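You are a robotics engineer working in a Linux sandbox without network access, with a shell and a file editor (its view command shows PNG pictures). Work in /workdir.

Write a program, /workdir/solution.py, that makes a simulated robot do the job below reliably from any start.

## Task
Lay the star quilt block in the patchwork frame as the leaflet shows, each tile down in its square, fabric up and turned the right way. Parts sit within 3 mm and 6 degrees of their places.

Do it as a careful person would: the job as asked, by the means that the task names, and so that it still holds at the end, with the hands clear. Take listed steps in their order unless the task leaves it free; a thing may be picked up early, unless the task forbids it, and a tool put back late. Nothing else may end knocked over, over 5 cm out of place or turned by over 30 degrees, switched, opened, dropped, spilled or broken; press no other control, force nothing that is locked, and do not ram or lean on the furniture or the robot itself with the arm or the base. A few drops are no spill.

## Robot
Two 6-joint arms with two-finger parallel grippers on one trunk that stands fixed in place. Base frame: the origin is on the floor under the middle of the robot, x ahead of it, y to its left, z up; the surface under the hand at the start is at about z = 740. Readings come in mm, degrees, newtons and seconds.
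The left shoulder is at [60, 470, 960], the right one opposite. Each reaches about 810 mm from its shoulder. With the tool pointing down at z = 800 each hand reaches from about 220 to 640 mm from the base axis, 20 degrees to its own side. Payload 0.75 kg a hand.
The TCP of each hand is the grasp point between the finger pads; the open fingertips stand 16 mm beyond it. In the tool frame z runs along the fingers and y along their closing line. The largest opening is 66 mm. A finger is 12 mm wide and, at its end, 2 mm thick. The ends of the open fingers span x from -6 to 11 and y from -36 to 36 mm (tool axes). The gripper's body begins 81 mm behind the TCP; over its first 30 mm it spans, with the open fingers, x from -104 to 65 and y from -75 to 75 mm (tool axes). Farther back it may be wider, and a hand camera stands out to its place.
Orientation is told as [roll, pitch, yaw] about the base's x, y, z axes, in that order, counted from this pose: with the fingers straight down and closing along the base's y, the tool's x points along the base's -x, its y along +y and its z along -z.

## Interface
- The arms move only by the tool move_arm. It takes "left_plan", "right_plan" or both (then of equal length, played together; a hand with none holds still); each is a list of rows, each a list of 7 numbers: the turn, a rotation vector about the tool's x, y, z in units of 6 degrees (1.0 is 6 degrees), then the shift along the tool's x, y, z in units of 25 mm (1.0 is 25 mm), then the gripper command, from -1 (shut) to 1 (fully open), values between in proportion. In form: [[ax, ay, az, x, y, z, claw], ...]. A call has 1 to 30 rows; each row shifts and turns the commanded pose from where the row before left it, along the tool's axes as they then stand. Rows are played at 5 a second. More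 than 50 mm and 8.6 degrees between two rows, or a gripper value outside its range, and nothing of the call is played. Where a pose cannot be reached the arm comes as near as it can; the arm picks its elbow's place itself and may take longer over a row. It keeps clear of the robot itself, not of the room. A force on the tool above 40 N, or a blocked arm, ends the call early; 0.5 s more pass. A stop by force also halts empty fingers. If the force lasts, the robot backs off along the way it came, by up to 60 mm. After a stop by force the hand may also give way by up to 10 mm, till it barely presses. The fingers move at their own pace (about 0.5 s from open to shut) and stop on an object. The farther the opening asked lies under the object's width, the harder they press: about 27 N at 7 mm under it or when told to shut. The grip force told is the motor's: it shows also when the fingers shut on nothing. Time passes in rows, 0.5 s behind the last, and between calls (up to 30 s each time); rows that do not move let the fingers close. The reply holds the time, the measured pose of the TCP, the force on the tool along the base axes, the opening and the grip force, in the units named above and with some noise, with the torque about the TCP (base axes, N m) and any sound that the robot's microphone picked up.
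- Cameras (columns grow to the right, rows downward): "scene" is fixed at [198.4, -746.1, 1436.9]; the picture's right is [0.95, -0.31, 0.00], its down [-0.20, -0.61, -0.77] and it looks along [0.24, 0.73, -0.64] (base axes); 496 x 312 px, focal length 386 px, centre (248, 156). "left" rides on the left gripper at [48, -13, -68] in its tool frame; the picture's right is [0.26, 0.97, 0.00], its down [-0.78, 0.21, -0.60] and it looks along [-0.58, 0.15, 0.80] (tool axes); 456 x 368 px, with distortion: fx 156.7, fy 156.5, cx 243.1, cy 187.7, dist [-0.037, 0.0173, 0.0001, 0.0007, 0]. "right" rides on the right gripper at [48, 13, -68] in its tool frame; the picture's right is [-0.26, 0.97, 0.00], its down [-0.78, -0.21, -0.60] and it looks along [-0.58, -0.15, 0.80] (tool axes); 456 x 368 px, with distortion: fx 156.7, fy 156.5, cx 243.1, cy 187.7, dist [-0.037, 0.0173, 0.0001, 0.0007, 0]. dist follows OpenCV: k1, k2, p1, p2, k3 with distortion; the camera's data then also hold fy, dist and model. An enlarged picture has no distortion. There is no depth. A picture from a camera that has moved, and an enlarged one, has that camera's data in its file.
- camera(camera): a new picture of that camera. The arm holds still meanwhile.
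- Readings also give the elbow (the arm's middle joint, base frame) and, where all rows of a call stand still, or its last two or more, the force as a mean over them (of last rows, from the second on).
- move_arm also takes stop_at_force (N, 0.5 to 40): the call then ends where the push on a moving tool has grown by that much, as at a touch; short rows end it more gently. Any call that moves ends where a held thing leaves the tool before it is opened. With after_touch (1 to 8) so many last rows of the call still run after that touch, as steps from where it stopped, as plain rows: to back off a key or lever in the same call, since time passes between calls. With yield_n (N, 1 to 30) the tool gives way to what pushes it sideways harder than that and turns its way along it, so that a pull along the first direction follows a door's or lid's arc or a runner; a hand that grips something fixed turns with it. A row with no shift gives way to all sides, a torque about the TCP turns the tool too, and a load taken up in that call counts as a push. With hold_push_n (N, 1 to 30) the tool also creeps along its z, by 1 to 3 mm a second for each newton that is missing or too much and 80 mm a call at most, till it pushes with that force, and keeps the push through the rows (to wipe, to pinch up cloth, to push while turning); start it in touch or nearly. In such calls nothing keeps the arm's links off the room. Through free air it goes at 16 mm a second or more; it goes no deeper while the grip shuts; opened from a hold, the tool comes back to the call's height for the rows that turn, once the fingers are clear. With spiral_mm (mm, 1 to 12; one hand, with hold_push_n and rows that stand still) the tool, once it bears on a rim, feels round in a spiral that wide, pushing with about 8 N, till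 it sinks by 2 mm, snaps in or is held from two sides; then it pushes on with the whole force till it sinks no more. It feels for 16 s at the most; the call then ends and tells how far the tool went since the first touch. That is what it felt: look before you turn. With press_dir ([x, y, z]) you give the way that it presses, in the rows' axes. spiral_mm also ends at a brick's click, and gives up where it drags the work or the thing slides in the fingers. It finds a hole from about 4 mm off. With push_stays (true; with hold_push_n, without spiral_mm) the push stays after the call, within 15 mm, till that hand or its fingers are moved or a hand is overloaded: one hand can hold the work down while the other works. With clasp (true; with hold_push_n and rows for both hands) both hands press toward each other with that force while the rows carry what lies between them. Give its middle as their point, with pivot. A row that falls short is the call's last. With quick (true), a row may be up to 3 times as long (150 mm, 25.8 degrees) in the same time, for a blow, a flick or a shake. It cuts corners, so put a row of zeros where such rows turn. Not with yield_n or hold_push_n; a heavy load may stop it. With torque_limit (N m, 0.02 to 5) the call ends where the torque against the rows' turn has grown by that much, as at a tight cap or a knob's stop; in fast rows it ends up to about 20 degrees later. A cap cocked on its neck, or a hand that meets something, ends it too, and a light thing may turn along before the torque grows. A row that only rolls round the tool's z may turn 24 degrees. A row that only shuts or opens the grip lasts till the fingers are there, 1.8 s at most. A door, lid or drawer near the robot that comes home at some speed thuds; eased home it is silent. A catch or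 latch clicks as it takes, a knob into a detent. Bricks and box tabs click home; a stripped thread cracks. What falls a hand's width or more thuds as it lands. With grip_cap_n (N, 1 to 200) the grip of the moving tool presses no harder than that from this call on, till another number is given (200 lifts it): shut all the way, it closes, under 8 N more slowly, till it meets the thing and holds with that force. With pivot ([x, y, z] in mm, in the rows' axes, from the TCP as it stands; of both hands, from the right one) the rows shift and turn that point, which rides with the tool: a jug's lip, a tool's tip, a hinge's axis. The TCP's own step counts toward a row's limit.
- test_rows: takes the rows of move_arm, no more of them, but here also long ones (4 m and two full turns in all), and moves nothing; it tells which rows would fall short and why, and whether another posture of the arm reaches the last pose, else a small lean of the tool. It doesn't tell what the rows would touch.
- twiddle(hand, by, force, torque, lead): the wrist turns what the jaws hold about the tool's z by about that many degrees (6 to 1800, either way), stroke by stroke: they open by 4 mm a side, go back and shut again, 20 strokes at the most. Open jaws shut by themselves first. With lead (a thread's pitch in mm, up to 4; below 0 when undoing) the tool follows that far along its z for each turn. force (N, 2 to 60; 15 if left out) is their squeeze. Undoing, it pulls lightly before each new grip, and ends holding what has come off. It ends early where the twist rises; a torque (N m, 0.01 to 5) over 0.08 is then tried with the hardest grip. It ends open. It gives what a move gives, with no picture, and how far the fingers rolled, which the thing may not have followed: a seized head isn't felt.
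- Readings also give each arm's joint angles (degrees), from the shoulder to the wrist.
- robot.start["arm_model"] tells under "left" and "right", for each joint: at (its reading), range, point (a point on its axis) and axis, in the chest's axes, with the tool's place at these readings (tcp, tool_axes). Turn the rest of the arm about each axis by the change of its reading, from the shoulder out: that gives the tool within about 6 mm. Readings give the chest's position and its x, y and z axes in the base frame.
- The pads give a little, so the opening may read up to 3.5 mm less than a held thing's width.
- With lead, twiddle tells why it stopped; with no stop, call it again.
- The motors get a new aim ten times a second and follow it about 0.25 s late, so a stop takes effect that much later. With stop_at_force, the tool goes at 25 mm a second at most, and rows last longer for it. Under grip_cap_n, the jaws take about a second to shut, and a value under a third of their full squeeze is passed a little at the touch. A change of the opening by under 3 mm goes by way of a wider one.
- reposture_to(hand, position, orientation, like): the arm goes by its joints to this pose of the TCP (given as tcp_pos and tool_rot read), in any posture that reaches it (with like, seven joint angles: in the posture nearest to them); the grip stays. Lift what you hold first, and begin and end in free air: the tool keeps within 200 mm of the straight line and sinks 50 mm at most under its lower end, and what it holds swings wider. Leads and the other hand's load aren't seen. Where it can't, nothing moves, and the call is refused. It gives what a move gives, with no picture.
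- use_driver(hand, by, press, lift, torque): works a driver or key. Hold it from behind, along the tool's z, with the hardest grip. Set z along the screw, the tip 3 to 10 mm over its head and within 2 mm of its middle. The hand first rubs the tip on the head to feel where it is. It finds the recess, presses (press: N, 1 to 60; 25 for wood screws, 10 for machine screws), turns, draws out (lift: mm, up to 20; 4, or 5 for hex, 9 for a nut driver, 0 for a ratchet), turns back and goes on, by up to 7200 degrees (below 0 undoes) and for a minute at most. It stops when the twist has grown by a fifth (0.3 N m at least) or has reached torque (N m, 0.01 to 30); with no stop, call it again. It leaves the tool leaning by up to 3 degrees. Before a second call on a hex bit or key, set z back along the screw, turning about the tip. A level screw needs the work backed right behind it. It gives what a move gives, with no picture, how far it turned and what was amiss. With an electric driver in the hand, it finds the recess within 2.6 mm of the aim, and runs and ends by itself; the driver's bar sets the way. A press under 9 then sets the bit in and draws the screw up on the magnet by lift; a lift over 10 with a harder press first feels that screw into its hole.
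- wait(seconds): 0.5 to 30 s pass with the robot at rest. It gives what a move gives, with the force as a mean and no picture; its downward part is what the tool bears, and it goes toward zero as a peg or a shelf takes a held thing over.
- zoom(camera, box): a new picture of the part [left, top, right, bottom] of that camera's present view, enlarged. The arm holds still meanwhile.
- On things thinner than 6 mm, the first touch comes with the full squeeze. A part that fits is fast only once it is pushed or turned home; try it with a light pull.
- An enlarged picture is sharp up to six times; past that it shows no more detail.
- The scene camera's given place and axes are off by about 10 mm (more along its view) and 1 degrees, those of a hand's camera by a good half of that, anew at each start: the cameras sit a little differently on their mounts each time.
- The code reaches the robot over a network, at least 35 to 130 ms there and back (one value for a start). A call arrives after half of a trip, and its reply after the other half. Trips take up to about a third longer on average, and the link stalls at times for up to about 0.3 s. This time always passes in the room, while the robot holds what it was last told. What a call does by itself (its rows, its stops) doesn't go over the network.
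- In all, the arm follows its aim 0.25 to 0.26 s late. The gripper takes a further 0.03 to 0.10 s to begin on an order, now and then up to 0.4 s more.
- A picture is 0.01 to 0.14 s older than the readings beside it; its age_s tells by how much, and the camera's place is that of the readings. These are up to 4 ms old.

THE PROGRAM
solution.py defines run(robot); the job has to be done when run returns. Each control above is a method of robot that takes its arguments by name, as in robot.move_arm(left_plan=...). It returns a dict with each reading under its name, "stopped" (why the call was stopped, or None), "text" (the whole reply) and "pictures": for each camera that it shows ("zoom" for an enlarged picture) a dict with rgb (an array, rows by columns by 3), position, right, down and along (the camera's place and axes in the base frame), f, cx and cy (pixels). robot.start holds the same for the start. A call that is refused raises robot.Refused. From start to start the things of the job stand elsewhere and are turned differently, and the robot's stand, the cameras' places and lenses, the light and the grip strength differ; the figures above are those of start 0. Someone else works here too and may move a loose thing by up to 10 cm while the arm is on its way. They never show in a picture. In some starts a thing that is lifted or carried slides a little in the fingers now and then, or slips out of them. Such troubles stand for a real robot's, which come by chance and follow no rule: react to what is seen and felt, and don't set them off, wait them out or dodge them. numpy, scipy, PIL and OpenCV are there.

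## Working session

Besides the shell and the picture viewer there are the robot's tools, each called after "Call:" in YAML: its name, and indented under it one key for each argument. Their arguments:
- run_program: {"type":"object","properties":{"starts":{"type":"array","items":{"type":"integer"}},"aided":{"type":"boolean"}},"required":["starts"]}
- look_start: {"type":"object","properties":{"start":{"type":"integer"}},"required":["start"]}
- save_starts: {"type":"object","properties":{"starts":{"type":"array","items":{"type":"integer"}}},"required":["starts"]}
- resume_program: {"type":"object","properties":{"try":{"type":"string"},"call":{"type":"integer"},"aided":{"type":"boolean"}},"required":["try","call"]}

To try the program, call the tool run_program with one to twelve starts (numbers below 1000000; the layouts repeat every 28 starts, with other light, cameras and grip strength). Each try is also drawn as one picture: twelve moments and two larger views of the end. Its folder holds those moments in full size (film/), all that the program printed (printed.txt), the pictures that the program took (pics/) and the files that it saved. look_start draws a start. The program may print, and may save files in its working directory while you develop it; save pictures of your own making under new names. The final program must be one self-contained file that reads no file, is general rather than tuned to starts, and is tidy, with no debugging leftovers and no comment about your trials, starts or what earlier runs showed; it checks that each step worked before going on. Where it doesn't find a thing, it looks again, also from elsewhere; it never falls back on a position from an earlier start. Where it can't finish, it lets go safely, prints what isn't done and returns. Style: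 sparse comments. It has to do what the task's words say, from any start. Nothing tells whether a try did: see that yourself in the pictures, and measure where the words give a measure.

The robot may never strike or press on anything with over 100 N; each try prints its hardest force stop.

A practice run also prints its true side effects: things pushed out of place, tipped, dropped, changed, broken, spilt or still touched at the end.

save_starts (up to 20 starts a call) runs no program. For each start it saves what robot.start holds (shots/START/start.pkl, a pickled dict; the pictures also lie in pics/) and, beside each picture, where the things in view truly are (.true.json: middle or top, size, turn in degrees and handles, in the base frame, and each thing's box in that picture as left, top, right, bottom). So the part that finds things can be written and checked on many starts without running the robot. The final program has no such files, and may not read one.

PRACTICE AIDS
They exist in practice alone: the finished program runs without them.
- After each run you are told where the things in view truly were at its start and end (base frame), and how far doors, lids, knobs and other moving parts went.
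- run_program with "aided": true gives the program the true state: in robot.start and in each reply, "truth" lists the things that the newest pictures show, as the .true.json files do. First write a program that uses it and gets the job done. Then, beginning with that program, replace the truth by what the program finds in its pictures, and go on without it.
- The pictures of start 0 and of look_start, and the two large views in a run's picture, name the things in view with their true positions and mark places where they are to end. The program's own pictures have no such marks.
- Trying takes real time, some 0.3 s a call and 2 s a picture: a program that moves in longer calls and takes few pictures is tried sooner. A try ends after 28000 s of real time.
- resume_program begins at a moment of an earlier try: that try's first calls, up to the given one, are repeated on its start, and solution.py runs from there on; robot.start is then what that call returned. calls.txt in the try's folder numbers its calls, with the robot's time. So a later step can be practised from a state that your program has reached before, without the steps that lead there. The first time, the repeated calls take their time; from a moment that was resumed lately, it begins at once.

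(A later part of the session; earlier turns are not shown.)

```bash
cd /workdir && cat s6_job.py
```

```text
# ---------------------------------------------------------------- the job

# Views of the work: place from the frame's middle (ahead, to the arm's side), height, wrist roll and lean.
SURVEY = ((-50, 20, 150, 30, 10), (-60, 60, 80, 90, 0), (0, 40, 90, 150, 25), (40, 0, 80, 100, 30),
          (-70, -20, 50, 20, -10), (0, 60, 60, -30, 20), (-40, 40, 110, -80, 0), (30, 0, 70, -120, 35),
          (-50, 50, 60, -160, 10), (70, 200, 130, -100, 20), (-70, 200, 130, -50, 0), (0, 270, 150, 0, 10))
INSPECTION = ((-70, 70, 60, 20, 0), (60, 70, 60, -100, 25), (0, 10, 60, 110, 20))
HUNT = grid((-130, -20, 100), (30, 190, 330))
HUNT_VIEWS = ((90, None), (170, 90), (60, -90))
# A stray tile lies on the mat, on the rails or on other tiles.
HEIGHTS = (MAT_TOP, FRAME_TOP, FRAME_TOP + THICK - DEPTH)
WORK_AREA = shift(480, 30, FRAME_TOP)
# How well a print must agree, by kind; the green one is faint.
SURE = (0.87, 0.87, 0.7)
MOST_STEPS = 70


def clear_views(views, kind, T):
    return sorted((v for v in views if likeness(v, kind, T)[1] > 0.8), key=lambda v: distance(v.T, T))[:3]


def in_line(view, A, B):
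    a, b = (A - view.T)[:3, 3], (B - view.T)[:3, 3]
    return np.linalg.norm(np.cross(a, b)) < 7 * np.linalg.norm(b)


def nearest_seat(kind, seat, T):
    """The seat, for a green tile in the turn that is nearest to T."""
    return seat @ about(2, 90 * np.round(heading(inv(seat) @ T) / 90)) if kind == GREEN else seat


class Prints:
    """The three fabrics' prints, learnt from tiles that lie flat on the mat, and the measuring of tiles by them."""

    def __init__(self):
        self.sums, self.weights = [0, 0, 0], [0, 0, 0]

    def __getitem__(self, kind):
        return np.float32(self.sums[kind] / self.weights[kind])

    def learn(self, view, kind, T):
        seen, free = face(view, T)
        weight = (100 / distance(view.T, T)) ** 6 * (1 if slope(T) < 2 else 1e-3) * (1 if free.all() else 1e-3)
        self.sums[kind] += weight * seen
        self.weights[kind] += weight

    def outline(self, views, kind, guess, tilt):
        """A fit of the tile's edges; a green tile is given the turn that its dots show."""
        fit = fit_tile(views, kind, guess, (tilt, tilt, 10, 10, 10, tilt), (5, 5, 3, 2, 1.5))
        if kind == GREEN:
            turns = fit.T @ about(2, np.arange(0, 360, 90.0))
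            fit.T = turns[np.argmax(np.add([agreement(views, T, green_dots()) for T in turns], (0.1, 0, 0, 0)))]
        return fit

    def starts(self, views, kind, guess):
        yield self.outline(views, kind, guess, 8).T
        yield guess
        steep = tumble(views[0], kind, guess)
        yield self.outline(views, kind, steep, 12).T
        yield steep

    def measure(self, views, kind, guess):
        """The pose of a tile that is thought to lie at the guess; None if the views show no such tile there."""
        if max(likeness(view, kind, guess)[0] for view in views) < 0.25:
            return None
        flat = self.outline(views, kind, level(guess, MAT_TOP + THICK - 1), 2)
        on_mat = (flat.share > (0.45 if distance(views[0].T, guess) > 150 else 0.7) and slope(flat.T) < 7
                  and abs(flat.T[2, 3] - MAT_TOP - THICK + 1) < 4
                  and max(likeness(view, kind, flat.T)[0] for view in views) > 0.35)
        fit = flat if on_mat else None
        starts = itertools.chain([flat.T] * int(on_mat), self.starts(views, kind, guess))
        for n, start in enumerate(starts if self.weights[kind] else ()):
            fine = fit_print(views, self[kind], start, (5, 5, 5, 10, 10, 10))
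            LOG.append(("print", n, start, fine.T, fine.agreement, kind, flat.share, distance(views[0].T, guess)))  #DBG
            if fine.agreement > SURE[kind]:
                fit = fine
                break
        if fit is None or distance(fit.T, guess) > 45:
            return None
        T = level(fit.T, fit.T[2, 3]) if slope(fit.T) < min(1 + np.hypot(*fit.doubt[:2]), 3.5) else fit.T
        if on_mat and (distance(T, flat.T) < 1.5 and slope(T) < 2 or not self.weights[kind]):
            self.learn(views[0], kind, level(flat.T, flat.T[2, 3]) if slope(T) < 2 else flat.T)
        return T


class Job:
    def __init__(self, robot):
        self.hands = [Hand(robot, name) for name in ("left", "right")]
        self.hand = self.hands[0]
        self.frame, self.tiles, self.prints = WORK_AREA, [], Prints()
        self.shots, self.surveys, self.hunts = [], 0, 0
        self.calibrated = self.frame_known = self.inspected = False

    def room(self, but=None):
        return Room(self.frame, [tile for tile in self.tiles if tile is not but])

    def seat(self, square):
        return self.frame @ SQUARES[square][1]

    def seated(self):
        return [tile for tile in self.tiles if tile.square is not None]

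    def empty(self):
        return [s for s in range(len(SQUARES)) if all(tile.square != s for tile in self.tiles)]

    def way_to(self, hand, start, goal, tile=None, hold=None):
        points = hand_points(WIDEST)
        if tile is not None:
            points = np.vstack([hand_points(2 * HALF), apply(inv(hold), TILE_BOX)])
        return route(hand, self.room(tile), self.frame, start, goal, points, tile is not None)

    def go(self, goal, tile=None):
        path = self.way_to(self.hand, self.hand.at, goal, tile, tile and tile.hold)
        if path is not None:
            self.hand.travel(path)
        return path is not None

    def go_to_see(self, place, height, roll, lean, apart=None):
        goal = viewpoint(self.hand, self.room(), place, height, roll, lean, apart)
        self.hand.opening = max(self.hand.opening, PARTED)
        return goal is not None and self.go(goal)

    def park(self):
        hand = self.hand
        if not hand.parked and not self.go(hand.home):
            hand.rise(60)
            hand.restart(hand.home @ inv(TIPS))
        hand.parked = True

    def use(self, hand):
        if hand is not self.hand:
            self.park()
            self.hand = hand

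    def tour(self, stations):
        """Brings first the hand in use and then the other to each of these views of the work."""
        for hand in sorted(self.hands, key=lambda h: h is not self.hand):
            self.use(hand)
            for ahead, aside, height, roll, lean in stations:
                if self.go_to_see(self.frame[:2, 3] + (ahead, hand.side * aside), height, -hand.side * roll, lean):
                    yield hand

    def view(self, hand, q, picture, width=WIDEST):
        white = np.percentile(picture["rgb"], 88, (0, 1)) if hand.white is None else hand.white
        solids = [(hand.tips(q), solid) for solid in finger_solids(width)] + [(self.frame, LEAFLET)]
        return View(picture, hand.camera(q), white).without(solids)

    def look(self):
        hand = self.hand
        hand.picture = (lambda p: lambda: p)(hand.picture())  #DBG
        LOG.append(("look", __import__("sys")._getframe(1).f_code.co_name, hand.name, hand.q, hand.width, hand.picture(), hand.faults, hand.mount, hand.white, self.frame, [(t.kind, t.T, t.square, t.seat) for t in self.tiles], hand.shoulder, copy.deepcopy(self.prints.__dict__) if len(LOG) % 5 == 0 else None))  #DBG
        return self.view(hand, hand.q, hand.__dict__.pop("picture")(), hand.width)  #DBG
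        return self.view(hand, hand.q, hand.picture(), hand.width)

    def survey(self):
        """Finds the frame, the arms' faults and the tiles from many views."""
        self.surveys += 1
        sightings = []
        for hand in self.hands:
            hand.restart(hand.home @ inv(TIPS))
            hand.parked = True
        whites = {hand: [] for hand in self.hands}
        for hand in self.tour(SURVEY):
            self.shots.append((hand, hand.q, hand.picture()))
            view = self.view(*self.shots[-1])
            if len(whites[hand]) < 5:
                fit = fit_frame(view, search_frame(view, self.frame), (8, 8, 8, 40, 40, 40), (14, 14, 9, 6, 4, 2, 2))
            else:
                fit = fit_frame(view, self.frame, (4, 4, 4, 15, 15, 15), (14, 9, 6, 4, 2, 2))
            LOG.append(("survey", hand.name, hand.q, self.shots[-1][2], hand.mount, fit.T, fit.count, fit.share))  #DBG
            if fit.count > 100 and fit.share > 0.5:
                sightings.append((hand, hand.q, inv(view.T) @ fit.T, fit.information))
                whites[hand].append(rail_colour(view, fit.T))
                hand.white = np.median(whites[hand], 0)
                self.frame, _ = calibrate(self.hands, sightings)
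        sightings = []
        for hand, q, picture in self.shots:
            view = self.view(hand, q, picture)
            fit = fit_frame(view, self.frame, (2, 2, 2, 6, 6, 6), (6, 4, 2, 2))
            if fit.count > 80 and fit.share > 0.5:
                sightings.append((hand, q, inv(view.T) @ fit.T, fit.information))
        if all(sum(s[0] is hand for s in sightings) >= 6 for hand in self.hands):
            self.frame, misses = calibrate(self.hands, sightings)
            say("frame", self.frame[:2, 3], len(self.shots), len(misses), np.median(misses), misses.max())  #DBG
            self.calibrated = self.frame_known = np.median(misses) < 4
        if self.calibrated:
            self.take_stock([self.view(*shot) for shot in self.shots], self.frame[:2, 3], (260, 460))
            say("tiles", np.bincount([t.kind for t in self.tiles]))  #DBG
        else:
            self.shots = []

    def take_stock(self, views, middle, half, heights=(MAT_TOP,), hints=()):
        """Brings the list of loose tiles about this place up to date."""

        def apart(kind, T, but=None):
            return all(t is but or distance(T, t.T) > (36 if t.kind == kind and abs((T - t.T)[2, 3]) < 7 else 14)
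                       for t in self.tiles)

        for tile in list(self.tiles):
            clear = clear_views(views, tile.kind, tile.T)
            if clear and tile.square is None and (abs(tile.T[:2, 3] - middle) <= half).all():
                T = self.prints.measure(clear, tile.kind, tile.T)
                if T is not None and apart(tile.kind, T, tile):
                    tile.T = T
                else:
                    say("gone", tile.kind, tile.T[:3, 3])  #DBG
                    self.tiles.remove(tile)
        for kind, T in [found for height in heights for found in spot_tiles(views, middle, half, height)] + list(hints):
            clear = clear_views(views, kind, T)
            if clear and not any(t.kind == kind and in_line(clear[0], t.T, T) for t in self.tiles):
                T = self.prints.measure(clear, kind, T)
                if T is not None and apart(kind, T):
                    self.tiles.append(Tile(kind, T))
                    say("new" if len(views) > 5 else "found", kind, T[:3, 3], heading(T), slope(T))  #DBG

    def lacks(self, kind):
        return sum(t.kind == kind for t in self.tiles) < sum(k == kind for k, _ in SQUARES)

    def hunt(self, kind):
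        """Looks over the table for missing tiles of this kind, each time from elsewhere; tells whether it did."""
        if not self.lacks(kind) or self.hunts == len(HUNT_VIEWS):
            return False
        here = self.hand.at[:2, 3]
        height, roll = HUNT_VIEWS[self.hunts]
        places = [(hand, self.frame[:2, 3] + p * (1, hand.side)) for hand in self.hands for p in HUNT]
        places.sort(key=lambda p: np.linalg.norm(p[1] - here) + 150 * (p[0] is not self.hand))
        hints = [(kind, self.seat(s)) for s in self.empty() if SQUARES[s][0] == kind]
        for hand, place in [(self.hand, here)] + places:
            self.use(hand)
            if self.go_to_see(place, height, hand.q[5] if roll is None else roll, 10):
                self.take_stock([self.look()], place, (140, 140), HEIGHTS, hints)
            if not self.lacks(kind):
                break
        self.hunts = self.hunts + 1 if self.lacks(kind) else 0
        return True

    def check_frame(self, view, guess=None):
        """Measures anew where the frame lies, as it slides easily; tells whether the view shows it."""
        solids = [(tile.T, TILE_BOX) for tile in self.tiles if tile.square is None]
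        marks = [(tile.seat, self.prints[tile.kind]) for tile in self.seated()]
        guess = level(self.frame if guess is None else guess, FRAME_TOP)
        for turn, way, reaches in ((2, 4, (6, 4, 2, 1.5)), (6, 15, (14, 14, 9, 9, 6, 4, 2, 1.5))):
            fit = fit_frame(view, guess, (0.25, 0.25, turn, way, way, 1), reaches, solids, marks)
            LOG.append(("frame", self.frame, fit.T, fit.count, fit.share, fit.doubt))  #DBG
            self.frame_known = fit.count >= 20 and fit.share > 0.55
            if self.frame_known:
                self.frame = fit.T
                for tile in self.seated():
                    tile.T = self.frame @ tile.seat
                break
            say("frame not seen", fit.count, fit.share)  #DBG
        return self.frame_known

    def find_frame(self):
        for _ in self.tour(SURVEY[:4]):
            view = self.look()
            if self.check_frame(view, search_frame(view, self.frame, [(t.kind, t.seat) for t in self.seated()])):
                return True
        return False

    def approach(self, hand, tile, grip):
        """The best hold for this grip on the tile and the opening that it needs, or None."""
        costs = pick_costs(hand, self.room(tile), tile.T)[:, grip]
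        way = costs.argmin()
        return (grips(TWIST, TILT, HIGHER)[way, grip], opening(TWIST[way, 0])) if np.isfinite(costs[way]) else None

    def release_pose(self, hand, tile, hold, goal, last=None):
        """Where the held tile is best let go, for a square or a resting pose; None if out of reach."""
        if np.ndim(goal):
            turn = np.array([0.0, 10, -10, 20, -20])
            poses, cost = goal @ about(2, turn), abs(turn) / 10
        else:
            turn, side, angle = grid(range(0, 360 if tile.kind == GREEN else 90, 90), (0, 90), TIPPING).T
            poses = shift(z=DEPTH + DROP) @ self.seat(goal) @ about(2, turn) @ tipped(side, angle)
            cost = tipping_cost(angle) + OTHER_TURN * (turn != 0)
        cost = cost + pose_cost(hand, self.room(tile), poses @ hold, PARTED)
        if last is not None:
            cost += abs(gap(last, poses)[:, :3]).max(1) > 2
        return poses[cost.argmin()] if np.isfinite(cost.min()) else None

    def possible(self, hand, tile, grip, goal):
        take = self.approach(hand, tile, grip)
        release = take and self.release_pose(hand, tile, take[0], goal)
        if release is None:
            return False
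        over = shift(z=HOVER) @ tile.T @ take[0]
        return (self.way_to(hand, hand.at if hand is self.hand else hand.home, over) is not None
                and self.way_to(hand, over, shift(z=CARRY) @ release @ take[0], tile, take[0]) is not None)

    def pick(self, tile, grip):
        """Takes the tile up; tells whether the hand holds it."""
        hand, planned = self.hand, tile.T
        hold, hand.opening = self.approach(hand, tile, grip)
        if not self.go(shift(z=HOVER) @ tile.T @ hold):
            return False
        hand.slide(shift(z=26) @ tile.T @ hold)
        self.take_stock([self.look()], planned[:2, 3], (90, 90))
        stayed = tile in self.tiles and distance(tile.T, planned) < 10 and abs(gap(planned, tile.T)[2]) < 20
        take = self.approach(hand, tile, grip) if stayed else None
        if take is not None:
            hold, hand.opening = take
            hand.slide(shift(z=16) @ tile.T @ hold)
            if hand.settle(shift(z=16) @ tile.T @ hold, 2, 4):
                hand.slide(shift(z=1) @ tile.T @ hold)
                if hand.settle(tile.T @ hold, 1.8, 1.8):
                    tile.hold, tile.origin = inv(tile.T) @ hand.at, tile.T
                    hold = tile.hold  #DBG
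                    hand.grip(0)
                    hand.holding = abs(hand.width - 2 * HALF - 1) < 5.5
        say("pick", hand.name, tile.kind, planned[:2, 3], SIDE[grip], LEAN[grip], OFF[grip], gap(grips()[grip], hold), "w", hand.width, hand.holding)  #DBG
        if not hand.holding:
            tile.hold = None
            hand.grip(max(hand.opening, PARTED))
        hand.rise(tile.T[2, 3] + HOVER - 8 - hand.at[2, 3])
        return hand.holding

    def measure_hold(self, view, tile):
        """Finds how the tile sits in the fingers; tells whether the picture shows it."""
        bare = copy.copy(view)
        bare.free, bare.log = np.ones_like(view.free), unshaded(view.log)
        tips, known, fits = self.hand.at, unshaded(self.prints[tile.kind]), []
        for swung, across, out in grid((0, 18, -18), (0, 6, -6, 12, -12), (0, 6)):
            guess = tips @ shift(across, 0, out) @ about(1, swung) @ inv(tile.hold)
            fits.append(fit_print([bare], known, guess, (8, 8, 8, 8, 8, 6)))
            LOG.append(("hold", tile.hold, inv(fits[-1].T) @ tips, fits[-1].share, fits[-1].agreement, fits[-1].doubt))  #DBG
            if fits[-1].agreement > 0.82:
                break
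        best = max(fits, key=lambda fit: fit.agreement)
        if best.agreement > 0.65:
            if abs(gap(tile.hold, inv(best.T) @ tips)).max() > 5: say("  slid", gap(tile.hold, inv(best.T) @ tips), "%.2f" % best.agreement)  #DBG
            tile.T, tile.hold = best.T, inv(best.T) @ tips
        return best.agreement > 0.65

    def lay(self, tile, goal):
        """Carries the held tile to a square or resting pose; tells whether it can be let go there."""
        hand, resting = self.hand, np.ndim(goal) > 0
        release = self.release_pose(hand, tile, tile.hold, goal)
        if release is None or not self.go(shift(z=CARRY) @ release @ tile.hold, tile):
            return False
        hand.slide(shift(z=18) @ release @ tile.hold)
        for attempt in range(7):
            view = self.look()
            if not self.measure_hold(view, tile) or not (resting or self.check_frame(view)):
                return False
            release = self.release_pose(hand, tile, tile.hold, goal, release)
            if release is None:
                return False
            if TEST: release = TEST(self, "release", tile, goal, release)  #DBG
            miss, aim = offset(tile.T, release), release @ tile.hold
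            say("  lay", attempt, "tip %.0f" % slope(release), miss)  #DBG
            if abs(miss[3:5]).max() + 0.3 * abs(miss[2]) < (5 if resting else 1 + attempt / 7) and abs(miss[5]) < 3.5:
                return True
            if miss[5] < -6 or np.hypot(*miss[3:5]) > 5 or abs(miss[:3]).max() > 4:
                hand.slide(shift(z=12) @ aim)
                hand.settle(shift(z=12) @ aim, 2, 4, 3)
                hand.slide(shift(z=1) @ aim)
            elif attempt > 1:
                aim = shift(*-0.4 * miss[3:5]) @ aim
            hand.settle(aim, 2 if resting else 0.7, 2.5)
        return False

    def let_go(self, tile):
        self.hand.grip(PARTED)
        tile.hold, tile.pushes = None, 0
        self.hand.rise(HOVER)

    def put_back(self, tile):
        """Puts the held tile down where it was taken, else on a free part of the mat, else right below."""
        say("put back")  #DBG
        hand, room = self.hand, self.room(tile)
        hand.rise(FRAME_TOP + HOVER - hand.at[2, 3])
        places = np.vstack([[shift(z=DROP) @ tile.origin], resting_places(self.hands, self.frame, self.tiles)])
        costs = pose_cost(hand, room, places @ tile.hold, PARTED) + 3 * (np.arange(len(places)) > 0)
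        for place in places[np.argsort(costs)[:8]]:
            if self.go(shift(z=HOVER) @ place @ tile.hold, tile):
                break
        else:
            place = hand.at @ inv(tile.hold)
            place[2, 3] -= room.clearance(place, TILE_EDGES[0] - THICK * Z)[0] - DROP
        hand.slide(shift(z=4) @ place @ tile.hold)
        hand.settle(place @ tile.hold, 2, 2.5)
        tile.T = shift(z=-DROP) @ place
        self.let_go(tile)

    def move(self, tile, grip, goal):
        """Takes a tile to a square or resting pose, or else puts it down again."""
        tile.failed.append((self.hand, grip))
        if not self.pick(tile, grip):
            return
        if not self.lay(tile, goal):
            self.put_back(tile)
            return
        self.let_go(tile)
        if np.ndim(goal):
            tile.T, tile.restings, tile.failed = level(tile.T, MAT_TOP + THICK), tile.restings + 1, []
        else:
            tile.T = nearest_seat(tile.kind, self.seat(goal), tile.T)
            self.check_seat(tile, goal)

    def push(self, tile, way):
        """Presses on the tile's higher side with shut fingers and draws it along; tells whether a hand could."""
        uphill = tile.T[2, :3] * (1, 1, 0)
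        spot = apply(tile.T, [12 * uphill / max(np.linalg.norm(uphill), 0.05)])[0]
        choices = [(*pressing_pose(hand, self.room(tile), spot, way), hand) for hand in self.hands]
        cost, T, hand = min(choices, key=lambda c: c[0] + (c[2] is not self.hand))
        tile.pushes += 1
        say("push", hand.name, tile.kind, spot, way, cost, slope(T @ DOWN))  #DBG
        if not np.isfinite(cost):
            return False
        self.use(hand)
        if not self.go(shift(z=HOVER) @ T):
            return False
        hand.grip(0)
        hand.slide(shift(z=8) @ T)
        hand.settle(shift(z=6) @ T, 2, 3)
        hand.press(T, way)
        say("  pressed", offset(T, hand.at), LOG[-1][6])  #DBG
        hand.rise(HOVER)
        hand.grip(PARTED)
        return True

    def frame_view(self):
        """A list of the present view, its pose given in the frame's axes; empty if it does not show the frame."""
        view = self.look()
        if not self.check_frame(view):
            return []
        view.T = inv(self.frame) @ view.T
        return [view]

    def judge(self, views, tile, square):
        """Notes from views in the frame's axes whether the tile lies down in its square, or how else it lies."""
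        guess = inv(self.frame) @ tile.T
        seat = nearest_seat(tile.kind, SQUARES[square][1], guess)
        for start in (guess, *(seat @ shift(x, y, 2) for x, y in grid((0, 7, -7), (0, 7, -7)))):
            fit = fit_print(views, self.prints[tile.kind], start, (6, 6, 8, 8, 8, 6))
            if fit.agreement > 0.7:
                break
        else:
            say("  NOT SEEN", square)  #DBG
            self.tiles.remove(tile)
            return
        miss, raised = gap(seat, fit.T), apply(inv(seat) @ fit.T, TILE_BOX)[:, 2].max()
        say("  seat", square, miss, "up", raised, "%.2f" % fit.agreement, len(views), "turn", heading(inv(SQUARES[square][1]) @ seat))  #DBG
        tile.T, tile.square = self.frame @ fit.T, None
        if raised < 2 and abs(miss[3:5]).max() < 2.5:
            tile.square, tile.seat = square, seat @ pose(Z * miss[2], (*np.clip(miss[3:5], -1, 1), 0))
        if tile.square is None: say("  NOT SEATED")  #DBG

    def check_seat(self, tile, square):
        """Looks from two sides whether the tile lies down in its square."""
        hand, relative = self.hand, inv(self.frame) @ tile.T
        views = self.frame_view()
        for _ in range(2):
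            if len(views) < 2 and self.go_to_see(tile.T[:2, 3], 55, hand.q[5], 10, hand.camera(hand.q)):
                views += self.frame_view()
        tile.T, self.inspected = self.frame @ relative, False
        if views:
            self.judge(views, tile, square)

    def inspect(self):
        """Looks over the whole block once more."""
        views = [view for _ in self.tour(INSPECTION) for view in self.frame_view()]
        say("inspect", len(views))  #DBG
        for tile in self.seated():
            clear = clear_views(views, tile.kind, tile.seat)
            if clear:
                self.judge(clear, tile, tile.square)
        self.inspected = True

    def nudge(self, kind, squares, near, tries):
        """Helps a tile that lies this near its square down into it; tells whether there was one."""
        for tile, square in itertools.product(self.tiles, squares):
            miss = offset(tile.T, nearest_seat(kind, self.seat(square), tile.T))
            if (tile.kind == kind and tile.square is None and tile.pushes < tries
                    and np.hypot(*miss[3:5]) < near and abs(miss[2]) < 0.7 * near):
                way = miss[3:] * (1, 1, 0)
                if self.push(tile, way + 2 * way / max(np.linalg.norm(way), 1)):
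                    self.check_seat(tile, square)
                    return True
        return False

    def advance(self, kind, squares):
        """Makes the best move toward filling these squares; tells whether there was one."""
        for hand, tile, grip, goal in plan_moves(self.hands, self.frame, self.tiles, kind, squares):
            if self.possible(hand, tile, grip, goal):
                self.use(hand)
                self.move(tile, grip, goal)
                return True
        return False

    def loosen(self, kind):
        """Draws a tile that no grip reaches to a better place; tells whether there was one."""
        for tile in self.tiles:
            if tile.kind == kind and tile.square is None and tile.pushes < 8:
                for way in drags(self.hands, self.frame, self.tiles, tile)[:3]:
                    if self.push(tile, way):
                        place = tile.T[:2, 3]
                        if self.go_to_see(place, 70, self.hand.q[5], 10):
                            self.take_stock([self.look()], place, (90, 90), HEIGHTS)
                        return True
        return False

    def step(self):
        """Does the next thing that is to be done; tells whether there was one."""
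        if not self.calibrated:
            self.survey()
            return self.calibrated or self.surveys < 3
        if not self.frame_known and not self.find_frame():
            return False
        if not self.empty() and not self.inspected:
            self.inspect()
        empty = self.empty()
        if not empty:
            return False
        kind = min(SQUARES[s][0] for s in empty)
        squares = [s for s in empty if SQUARES[s][0] == kind]
        if not self.hunts and self.hunt(kind):
            return True
        if TEST and TEST(self, "step", kind, squares, None): return True  #DBG
        return (self.nudge(kind, squares, 8, 2) or self.advance(kind, squares)
                or self.nudge(kind, squares, 30, 6) or self.loosen(kind) or self.hunt(kind))

    def recover(self):
        """After a stop: backs away, and puts back a tile that is still held; one that is lost is sought anew."""
        self.hand.recover()
        for tile in [t for t in self.tiles if t.hold is not None]:
            if self.hand.holding:
                self.put_back(tile)
            else:
                self.tiles.remove(tile)
                self.hunts = 0

    def work(self):
        for count in range(MOST_STEPS + 4):
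            try:
                if self.hand.stopped:
                    self.recover()
                if count >= MOST_STEPS or not self.step():
                    self.park()
                    break
            except Stopped:
                say("STOP", __import__("sys").exc_info()[1], self.hand.at[:3, 3], self.hand.width)  #DBG
                continue
        if not self.calibrated:
            print("Not done: the frame was not found.")
        else:
            for square in self.empty():
                print(f"Not done: no {NAMES[SQUARES[square][0]]} tile is down in row {square // 4 + 1} from the far "
                      f"side, square {square % 4 + 1} from the left.")


def run(robot):
    return dbg(Job, robot)  #DBG
    Job(robot).work()
```

```bash
cd /workdir && cat s1_arm.py s2_see.py s5_hand.py
```

```text
"""Lays the star quilt block in the patchwork frame. Lengths are in mm, angles in degrees."""
import copy
import itertools

import cv2
import numpy as np
from scipy.optimize import linear_sum_assignment
from scipy.spatial.transform import Rotation

X, Y, Z = np.eye(3)


def pose(turn=(0, 0, 0), at=(0, 0, 0)):
    T = np.eye(4)
    T[:3, :3] = Rotation.from_rotvec(turn, degrees=True).as_matrix()
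    T[:3, 3] = at
    return T


def about(axis, angle):
    a = np.radians(angle)
    i, j = (axis + 1) % 3, (axis + 2) % 3
    T = np.tile(np.eye(4), np.shape(a) + (1, 1))
    T[..., i, i] = T[..., j, j] = np.cos(a)
    T[..., j, i], T[..., i, j] = np.sin(a), -np.sin(a)
    return T


def shift(x=0, y=0, z=0):
    at = np.stack(np.broadcast_arrays(x, y, z), -1)
    T = np.tile(np.eye(4), at.shape[:-1] + (1, 1))
    T[..., :3, 3] = at
    return T


def inv(T):
    out = T.copy()
    out[..., :3, :3] = np.swapaxes(T[..., :3, :3], -1, -2)
    out[..., :3, 3:] = -out[..., :3, :3] @ T[..., :3, 3:]
    return out


def apply(T, points):
    return np.asarray(points, float) @ np.swapaxes(T[..., :3, :3], -1, -2) + T[..., None, :3, 3]


def gap(A, B):
    """Turn and shift that lead from pose A to pose B, in A's axes."""
    D = inv(A) @ B
    return np.concatenate([Rotation.from_matrix(D[..., :3, :3]).as_rotvec(degrees=True), D[..., :3, 3]], -1)


def distance(A, B):
    return np.linalg.norm(A[:3, 3] - B[:3, 3])


def heading(T):
    return np.degrees(np.arctan2(T[..., 1, 0] - T[..., 0, 1], T[..., 0, 0] + T[..., 1, 1]))


def slope(T):
    return np.degrees(np.arccos(np.clip(T[..., 2, 2], -1, 1)))


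def level(T, z):
    return pose(Z * heading(T), (T[0, 3], T[1, 3], z))


def wrap(angle, period=360):
    return (angle + period / 2) % period - period / 2


def grid(*axes):
    return np.array(list(itertools.product(*axes)), float)


# ---------------------------------------------------------------- arms

UPPER, FORE, WRIST = 305.9, 300.0, 199.7
TIPS = shift(3.6, 0, 16.6)
UPRIGHT, STRAIGHT = 78.78, 11.2
DOWN = about(1, 180.0)
LOWEST = np.array([-170, -100, STRAIGHT + 21, -120, 14, -172])
HIGHEST = np.array([170, 69.3, 165, 120, 122, 172])
# Spread of the faults: joint zeros, sag, links, shoulder tilt and place, camera turn and place.
SPREAD = np.array([3] * 6 + [1.5] * 4 + [3] * 6 + [1] * 2 + [8] * 3 + [1] * 3 + [8] * 3, float)


class Arm:
    """One arm's kinematics: as its motors read it, and as it truly stands."""

    def __init__(self, name, start):
        self.name = name
        self.side = 1 if name == "left" else -1
        self.shoulder = np.array(start["arm_model"][name]["point"][1]) + start["chest position"]
        self.mount = inv(self.reading(start)) @ camera_pose(start["pictures"][name])
        self.faults = np.zeros(len(SPREAD))

    def reading(self, reply):
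        turn = Rotation.from_euler("xyz", reply[self.name + "_tool_rot"], degrees=True)
        return pose(turn.as_rotvec(degrees=True), reply[self.name + "_tcp_pos"]) @ DOWN

    def chain(self, q, e=np.zeros(len(SPREAD))):
        q = np.moveaxis(q + e[:6], -1, 0)
        links = [pose((*e[16:18], 0), self.shoulder + e[18:21]) @ about(2, q[0]),
                 shift(e[10], e[11]) @ about(1, q[1] - UPRIGHT),
                 shift(UPPER + e[12]) @ about(1, q[2] - STRAIGHT),
                 shift(FORE + e[13], 0, e[14]) @ about(0, q[3]),
                 about(1, q[4]),
                 shift(0, e[15]) @ about(0, q[5]),
                 shift(WRIST) @ about(1, 90.0)]
        return list(itertools.accumulate(links, np.matmul))

    def tool(self, q):
        return self.chain(q)[-1]

    def joints(self, T):
        w = T[..., :3, 3] - WRIST * T[..., :3, 2] - self.shoulder
        out, far = np.hypot(w[..., 0], w[..., 1]), np.linalg.norm(w, axis=-1)
        upper = np.arctan2(w[..., 2], out) + np.arccos(
            np.clip((UPPER ** 2 + far ** 2 - FORE ** 2) / (2 * UPPER * far), -1, 1))
        fore = np.arctan2(w[..., 2] - UPPER * np.sin(upper), out - UPPER * np.cos(upper))
        swing, upper, fore = np.degrees([np.arctan2(w[..., 1], w[..., 0]), upper, fore])
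        M = about(1, fore) @ about(2, -swing) @ T @ about(1, -90.0)
        wrist = np.degrees([np.arctan2(M[..., 1, 0], -M[..., 2, 0]), np.arccos(np.clip(M[..., 0, 0], -1, 1)),
                            np.arctan2(M[..., 0, 1], M[..., 0, 2])])
        return np.stack([swing, UPRIGHT - upper, STRAIGHT + upper - fore, *wrist], -1)

    def tips(self, q, faults=None):
        """True pose of the point between the fingertips at these joint readings."""
        e = self.faults if faults is None else faults
        links = self.chain(q)
        at = [T[..., :3, 3] for T in links]
        masses = [(0.8, (at[1] + at[2]) / 2), (0.7, (at[2] + at[3]) / 2), (0.9, 0.6 * at[3] + 0.4 * at[6])]
        sag = np.zeros(np.shape(q))
        for j, axis, first in ((1, 1, 0), (2, 1, 1), (3, 0, 2), (4, 1, 2)):
            moment = np.cross(Z, sum(m * (p - at[j]) for m, p in masses[first:]))
            sag[..., j] = e[5 + j] * (moment * links[j][..., :3, axis]).sum(-1) / 300
        return self.chain(q + sag, e)[-1] @ TIPS

    def camera(self, q, faults=None):
        e = self.faults if faults is None else faults
        return self.tips(q, e) @ inv(TIPS) @ self.mount @ pose(e[21:24], e[24:27])

    def solve(self, T, rounds=6):
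        """Joint readings at which the fingertips truly stand at T."""
        q = self.joints(T @ inv(TIPS))
        for _ in range(rounds):
            q = self.joints(T @ inv(self.tips(q)) @ self.tool(q))
        return q


def finger_section(width, behind):
    """Corners of the +y finger at these distances behind its tip, in the fingertips' axes."""
    b = np.asarray(behind, float)
    inner, outer = width / 2 + 0 * b, width / 2 + 1.8 + 0.37 * b
    return np.concatenate([np.stack(p, -1) for p in (
        (-5 - 0.17 * b, inner, -b), (5 + 0.38 * b, inner, -b),
        (5 + 0.23 * b, outer, -b), (-5 - 0.17 * b, outer, -b))])


def finger_solids(width):
    parts = finger_section(width, (0, 45)), grid((-26, 20), (width / 2, width / 2 + 24), (-45, -70))
    root = grid((-36, 5), (width / 2 - 3, width / 2 + 24), (-62, -85))
    return [part * (1, s, 1) for part in (np.vstack(parts), root) for s in (1, -1)]


def leeway(q):
    return np.minimum(q - LOWEST, HIGHEST - q).min(-1)


def camera_pose(picture):
    U, _, V = np.linalg.svd(np.array([picture["right"], picture["down"], picture["along"]]).T)
    T = shift(*picture["position"])
    T[:3, :3] = U @ V
    return T


# ---------------------------------------------------------------- pictures

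class View:
    """A hand camera's picture and the pose it was taken from."""

    def __init__(self, picture, T, white):
        self.rgb = cv2.GaussianBlur(np.float32(picture["rgb"]), (0, 0), 0.6)
        self.log = np.log(self.rgb + 20)
        self.focal = np.array([picture["f"], picture.get("fy", picture["f"])])
        self.centre = np.array([picture["cx"], picture["cy"]]) - 0.5
        self.dist = picture.get("dist", np.zeros(5))
        self.T, self.tint = T, self.rgb / np.float32(white)
        # What is overexposed but still lacks red is the green fabric.
        self.tint[(self.rgb[..., 1] > 248) & (self.tint[..., 0] < 0.97 * self.tint[..., 1])] = TONES[GREEN]
        self.free = np.zeros(self.rgb.shape[:2], np.uint8)
        self.free[2:-2, 2:-2] = 1

    def project(self, T, points):
        Q = apply(inv(self.T) @ T, points)
        xy = Q[..., :2] / np.maximum(Q[..., 2:], np.linalg.norm(Q[..., :2], axis=-1, keepdims=True) / 4 + 1e-6)
        x, y = xy[..., 0], xy[..., 1]
        k1, k2, p1, p2, k3 = self.dist
        r = x * x + y * y
        bend = 1 + r * (k1 + r * (k2 + r * k3))
        return np.stack([x * bend + 2 * p1 * x * y + p2 * (r + 2 * x * x),
                         y * bend + p1 * (r + 2 * y * y) + 2 * p2 * x * y], -1) * self.focal + self.centre

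    def without(self, solids):
        """The same view, less what these convex solids (pose, corners) hide."""
        view = copy.copy(self)
        view.free = self.free.copy()
        for T, corners in solids:
            points = (corners + np.linspace(0, 1, 6)[:, None, None, None] * (corners[:, None] - corners)).reshape(-1, 3)
            local = apply(inv(self.T) @ T, points)
            points = points[local[:, 2] > 0.2 * np.linalg.norm(local, axis=1)]
            if len(points):
                hull = cv2.convexHull(np.int32(np.round(self.project(T, points))))
                cv2.fillConvexPoly(view.free, hull, 0)
                cv2.polylines(view.free, [hull], True, 0, 3)
        return view


def sample(image, uv):
    uv = np.float32(uv)
    flat = uv.reshape(-1, uv.shape[-2], 2)
    return cv2.remap(image, flat[..., 0], flat[..., 1], cv2.INTER_LINEAR).reshape(uv.shape[:-1] + image.shape[2:])


def crossings(view, T, points, along):
    """Where these points of edges lie in the picture, and the way across each edge there."""
    uv = view.project(T, points)
    tangent = view.project(T, points + along / 2) - uv
    return uv, tangent[:, ::-1] * (1, -1) / (np.linalg.norm(tangent, axis=1, keepdims=True) + 1e-9)


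def trace(view, T, edges, reach, shade):
    """Seeks each model edge point across its edge, where the shade falls most steeply."""
    points, along, outward = edges
    uv, normal = crossings(view, T, points, along)
    scale = 2 * (normal * (view.project(T, points + outward / 2) - uv)).sum(1)
    normal *= np.sign(scale)[:, None]
    span = np.clip(reach * abs(scale), 2.0, 40)
    k = np.linspace(-1, 1, 31)
    line = uv[:, None] + (span[:, None] * k)[..., None] * normal[:, None]
    half = np.maximum(span / 15, 0.7)[:, None, None] * normal[:, None]
    fall = shade(sample(view.rgb, line - half)) - shade(sample(view.rgb, line + half))
    fall *= (sample(view.free, line - 3 * half) > 0) & (sample(view.free, line + 3 * half) > 0)
    i, j = np.arange(len(points)), 1 + np.argmax((fall * (1 - 0.3 * k * k))[:, 1:-1], 1)
    before, peak, after = fall[i, j - 1], fall[i, j], fall[i, j + 1]
    off = (k[j] + np.clip((before - after) / (2 * (before - 2 * peak + after) - 1e-6), -1, 1) / 15) * span
    seen = (sample(view.free, uv) > 0) & (abs(scale) > 0.15)
    good = seen & (peak > 8) & (np.minimum(before, after) > 0) & (peak >= np.maximum(before, after))
    return (points[good], (uv + off[:, None] * normal)[good], normal[good], span[good]), seen.sum()


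class Fit:
    """Moves a model from its guessed pose till its edges lie on those in the pictures."""

    def __init__(self, views, guess, spread, find, reaches):
        self.T = guess
        prior = np.diag(1 / np.square(spread, dtype=float))
        nudges = np.array([np.eye(4)] + [pose(d[:3], d[3:]) for d in np.eye(6) / 100])
        for reach in reaches:
            found, seen = zip(*(find(view, self.T, reach) for view in views))
            span = np.concatenate([f[3] for f in found])
            for _ in range(3):
                miss = np.hstack([((view.project(self.T @ nudges, points) - uv) * normal).sum(-1)
                                  for view, (points, uv, normal, _) in zip(views, found)])
                J, miss = (miss[1:] - miss[0]).T * 100, miss[0]
                weight = (10 / span ** 2) / (1 + (miss / (0.3 * span)) ** 2) ** 2
                self.information = J.T @ (J * weight[:, None])
                d = np.linalg.solve(self.information + prior, prior @ gap(self.T, guess) - J.T @ (weight * miss))
                self.T = self.T @ pose(d[:3], d[3:])
        self.count = int((abs(miss) < 0.7).sum())
        self.share = self.count / max(sum(seen), 1)
        self.doubt = np.sqrt(np.diag(np.linalg.inv(self.information + prior)))


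# ---------------------------------------------------------------- moving

# How far each joint's command must lead its reading: against gravity, and against friction.
LEAD = np.array([0, -1.25, -0.3, 0, -0.2, 0])
FRICTION = np.array([0.15, 0.95, 0.55, 0.25, 0.35, 0.3])
ROW = np.array([6, 6, 6, 25, 25, 25])
EMPTY, PRESS, TOUCH = 40.0, 8.0, 10.0


class Stopped(Exception):
    """A motion ended before its time, or the tile left the fingers."""


def offset(A, B):
    """Turn and shift that lead from pose A to pose B, in the base's axes."""
    return (gap(A, B).reshape(B.shape[:-2] + (2, 3)) @ A[:3, :3].T).reshape(B.shape[:-2] + (6,))


class Hand(Arm):
    """An arm that is driven through the robot's controls."""

    def __init__(self, robot, name):
        super().__init__(name, robot.start)
        self.robot = robot
        self.opening, self.holding, self.parked, self.stopped, self.white = WIDEST, False, False, False, None
        self.note(robot.start)
        self.aim, self.way = self.q, np.zeros(6)
        self.home = shift(300, 450 * self.side, 940) @ DOWN

    @property
    def at(self):
        return self.tips(self.q)

    def note(self, reply):
        self.q = self.joints(self.reading(reply))
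        self.width, self.angles = reply[self.name + "_grip_width"], reply[self.name + "_joint angles"]
        self.bearing = reply[self.name + "_contact_force"][2] > TOUCH
        LOG.append(("note", self.name, reply["time_s"], self.q, getattr(self, "aim", None), self.width, reply[self.name + "_contact_force"], reply[self.name + "_finger_force"], reply.get("stopped")))  #DBG

    def send(self, steps):
        rows = [[*map(float, step / ROW), 2 * self.opening / WIDEST - 1] for step in steps]
        self.parked = False
        for k in range(0, len(rows), 30):
            try:
                reply = self.robot.move_arm(**{self.name + "_plan": rows[k:k + 30]})
                self.note(reply)
            except self.robot.Refused as refusal:
                reply = {"stopped": str(refusal)}
            lost = self.holding and self.width < EMPTY
            if lost or reply["stopped"]:
                self.holding, self.stopped = self.holding and not lost, True
                self.aim, self.way = self.q, np.zeros(6)
                raise Stopped(reply["stopped"])

    def play(self, *legs):
        """Leads the command along these paths of the joints, and lets the arm come to rest."""
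        rows = []
        for leg in legs:
            path = np.clip(np.vstack([self.aim, leg]), LOWEST - 2.5, HIGHEST + (2, 0.6, 2, 2, 2, 2))
            turns, shifts = np.linalg.norm(gap(self.tool(path[:-1]), self.tool(path[1:])).reshape(-1, 2, 3), axis=2).T
            effort = np.r_[0, np.cumsum(np.max([turns / 7, shifts / 28, abs(np.diff(path, axis=0)).max(1) / 9], 0))]
            ticks = np.linspace(0, effort[-1], int(effort[-1]) + 2)
            poses = self.tool(np.stack([np.interp(ticks, effort, joint) for joint in path.T], -1))
            rows += list(gap(poses[:-1], poses[1:]))
            self.aim = path[-1]
        self.send(rows + [np.zeros(6)] * 3)

    def travel(self, path):
        aims = []
        for before, q in zip([self.q, *path], path):
            self.way = np.where(abs(q - before) > 0.02, np.sign(q - before), self.way)
            aims.append(q + LEAD + FRICTION * self.way)
        self.play(aims)

    def kicked(self, dq):
        """The command from which the joints can turn by dq: those that change their way get a start."""
        turned = (np.sign(dq) != self.way) & (abs(dq) > FRICTION / 4)
        self.way = np.where(turned, np.sign(dq), self.way)
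        lead = self.aim - self.q + 0.7 * turned * self.way * FRICTION
        return self.q + np.clip(lead, LEAD - 2 * FRICTION - 1, LEAD + 2 * FRICTION + 1)

    def slide(self, T):
        """A short, nearly straight move."""
        dq = self.solve(T) - self.q
        start = self.kicked(dq)
        if abs(dq[1]) > 0.3:
            start[1] = self.q[1] + LEAD[1] + FRICTION[1] * np.sign(dq[1])
        self.play(start, start + dq / 2, start + dq)

    def settle(self, T, across, upright, rounds=10):
        """Corrects the arm till the fingertips stand at T within these margins; tells whether they do."""
        for k in range(rounds + 1):
            miss = offset(self.at, T)
            ease = 1 + max(k - 3, 0) / 8
            height_fits = abs(miss[5]) < upright * ease
            LOG.append(("miss", k, miss))  #DBG
            if height_fits and np.hypot(*miss[3:5]) < across * ease and abs(miss[2]) < 1.3 * across * ease:
                return True
            if k == rounds or self.bearing and miss[5] < 0:
                return False
            J = offset(self.at, self.tips(self.q + np.eye(6) / 10)).T * 10
            weight = np.square([0.4, 0.4, 1, 1, 1, 0.15 if height_fits else 0.6])
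            damping = np.square([0.5, 4, 3, 0.5, 0.5, 0.3] if height_fits else [0.5, 1.2, 1.5, 0.5, 0.5, 0.3])
            dq = np.linalg.solve((J.T * weight) @ J + np.diag(damping), J.T @ (weight * miss))
            self.play(self.kicked(dq) + dq)

    def rise(self, height):
        goal = shift(z=height) @ self.at
        for _ in range(3):
            if goal[2, 3] - self.at[2, 3] > 6:
                self.slide(goal)

    def grip(self, opening):
        self.opening, self.holding = opening, False
        self.send(np.zeros((3, 6)))

    def press(self, T, way):
        """Presses down at T with the soft joints' own spring, and draws the fingertips along the way."""
        self.slide(shift(z=-PRESS) @ T)
        dq = self.solve(shift(*way) @ self.at) - self.q
        turned = FRICTION * (np.sign(dq) - self.way) * (1, 0, 1, 1, 1, 1) / 2
        self.play(*(self.aim + turned + dq * part for part in np.linspace(0, 1, 5)))

    def restart(self, tool):
        """Goes to this pose of the tool by the robot's own way, which makes the command known again."""
        turn = Rotation.from_matrix((tool @ DOWN)[:3, :3]).as_euler("xyz", degrees=True)
        try:
            reply = self.robot.reposture_to(hand=self.name, position=tool[:3, 3].tolist(), orientation=turn.tolist(),
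                                            like=list(map(float, self.angles)))
            self.note(reply)
            self.aim = self.q if reply["stopped"] else self.joints(tool)
        except self.robot.Refused:
            say("REFUSED")  #DBG
            self.aim = self.q
        self.way = np.zeros(6)

    def recover(self):
        """Backs away upward after a stop."""
        if not self.holding and self.width > EMPTY:
            self.grip(max(self.opening, PARTED))
        self.rise(min(FRAME_TOP + 70 - self.at[2, 3], 60))
        self.restart(self.tool(np.clip(self.q, LOWEST + 2, HIGHEST - 2)))
        self.stopped = False

    def picture(self):
        return self.robot.camera(camera=self.name)["pictures"][self.name]
```

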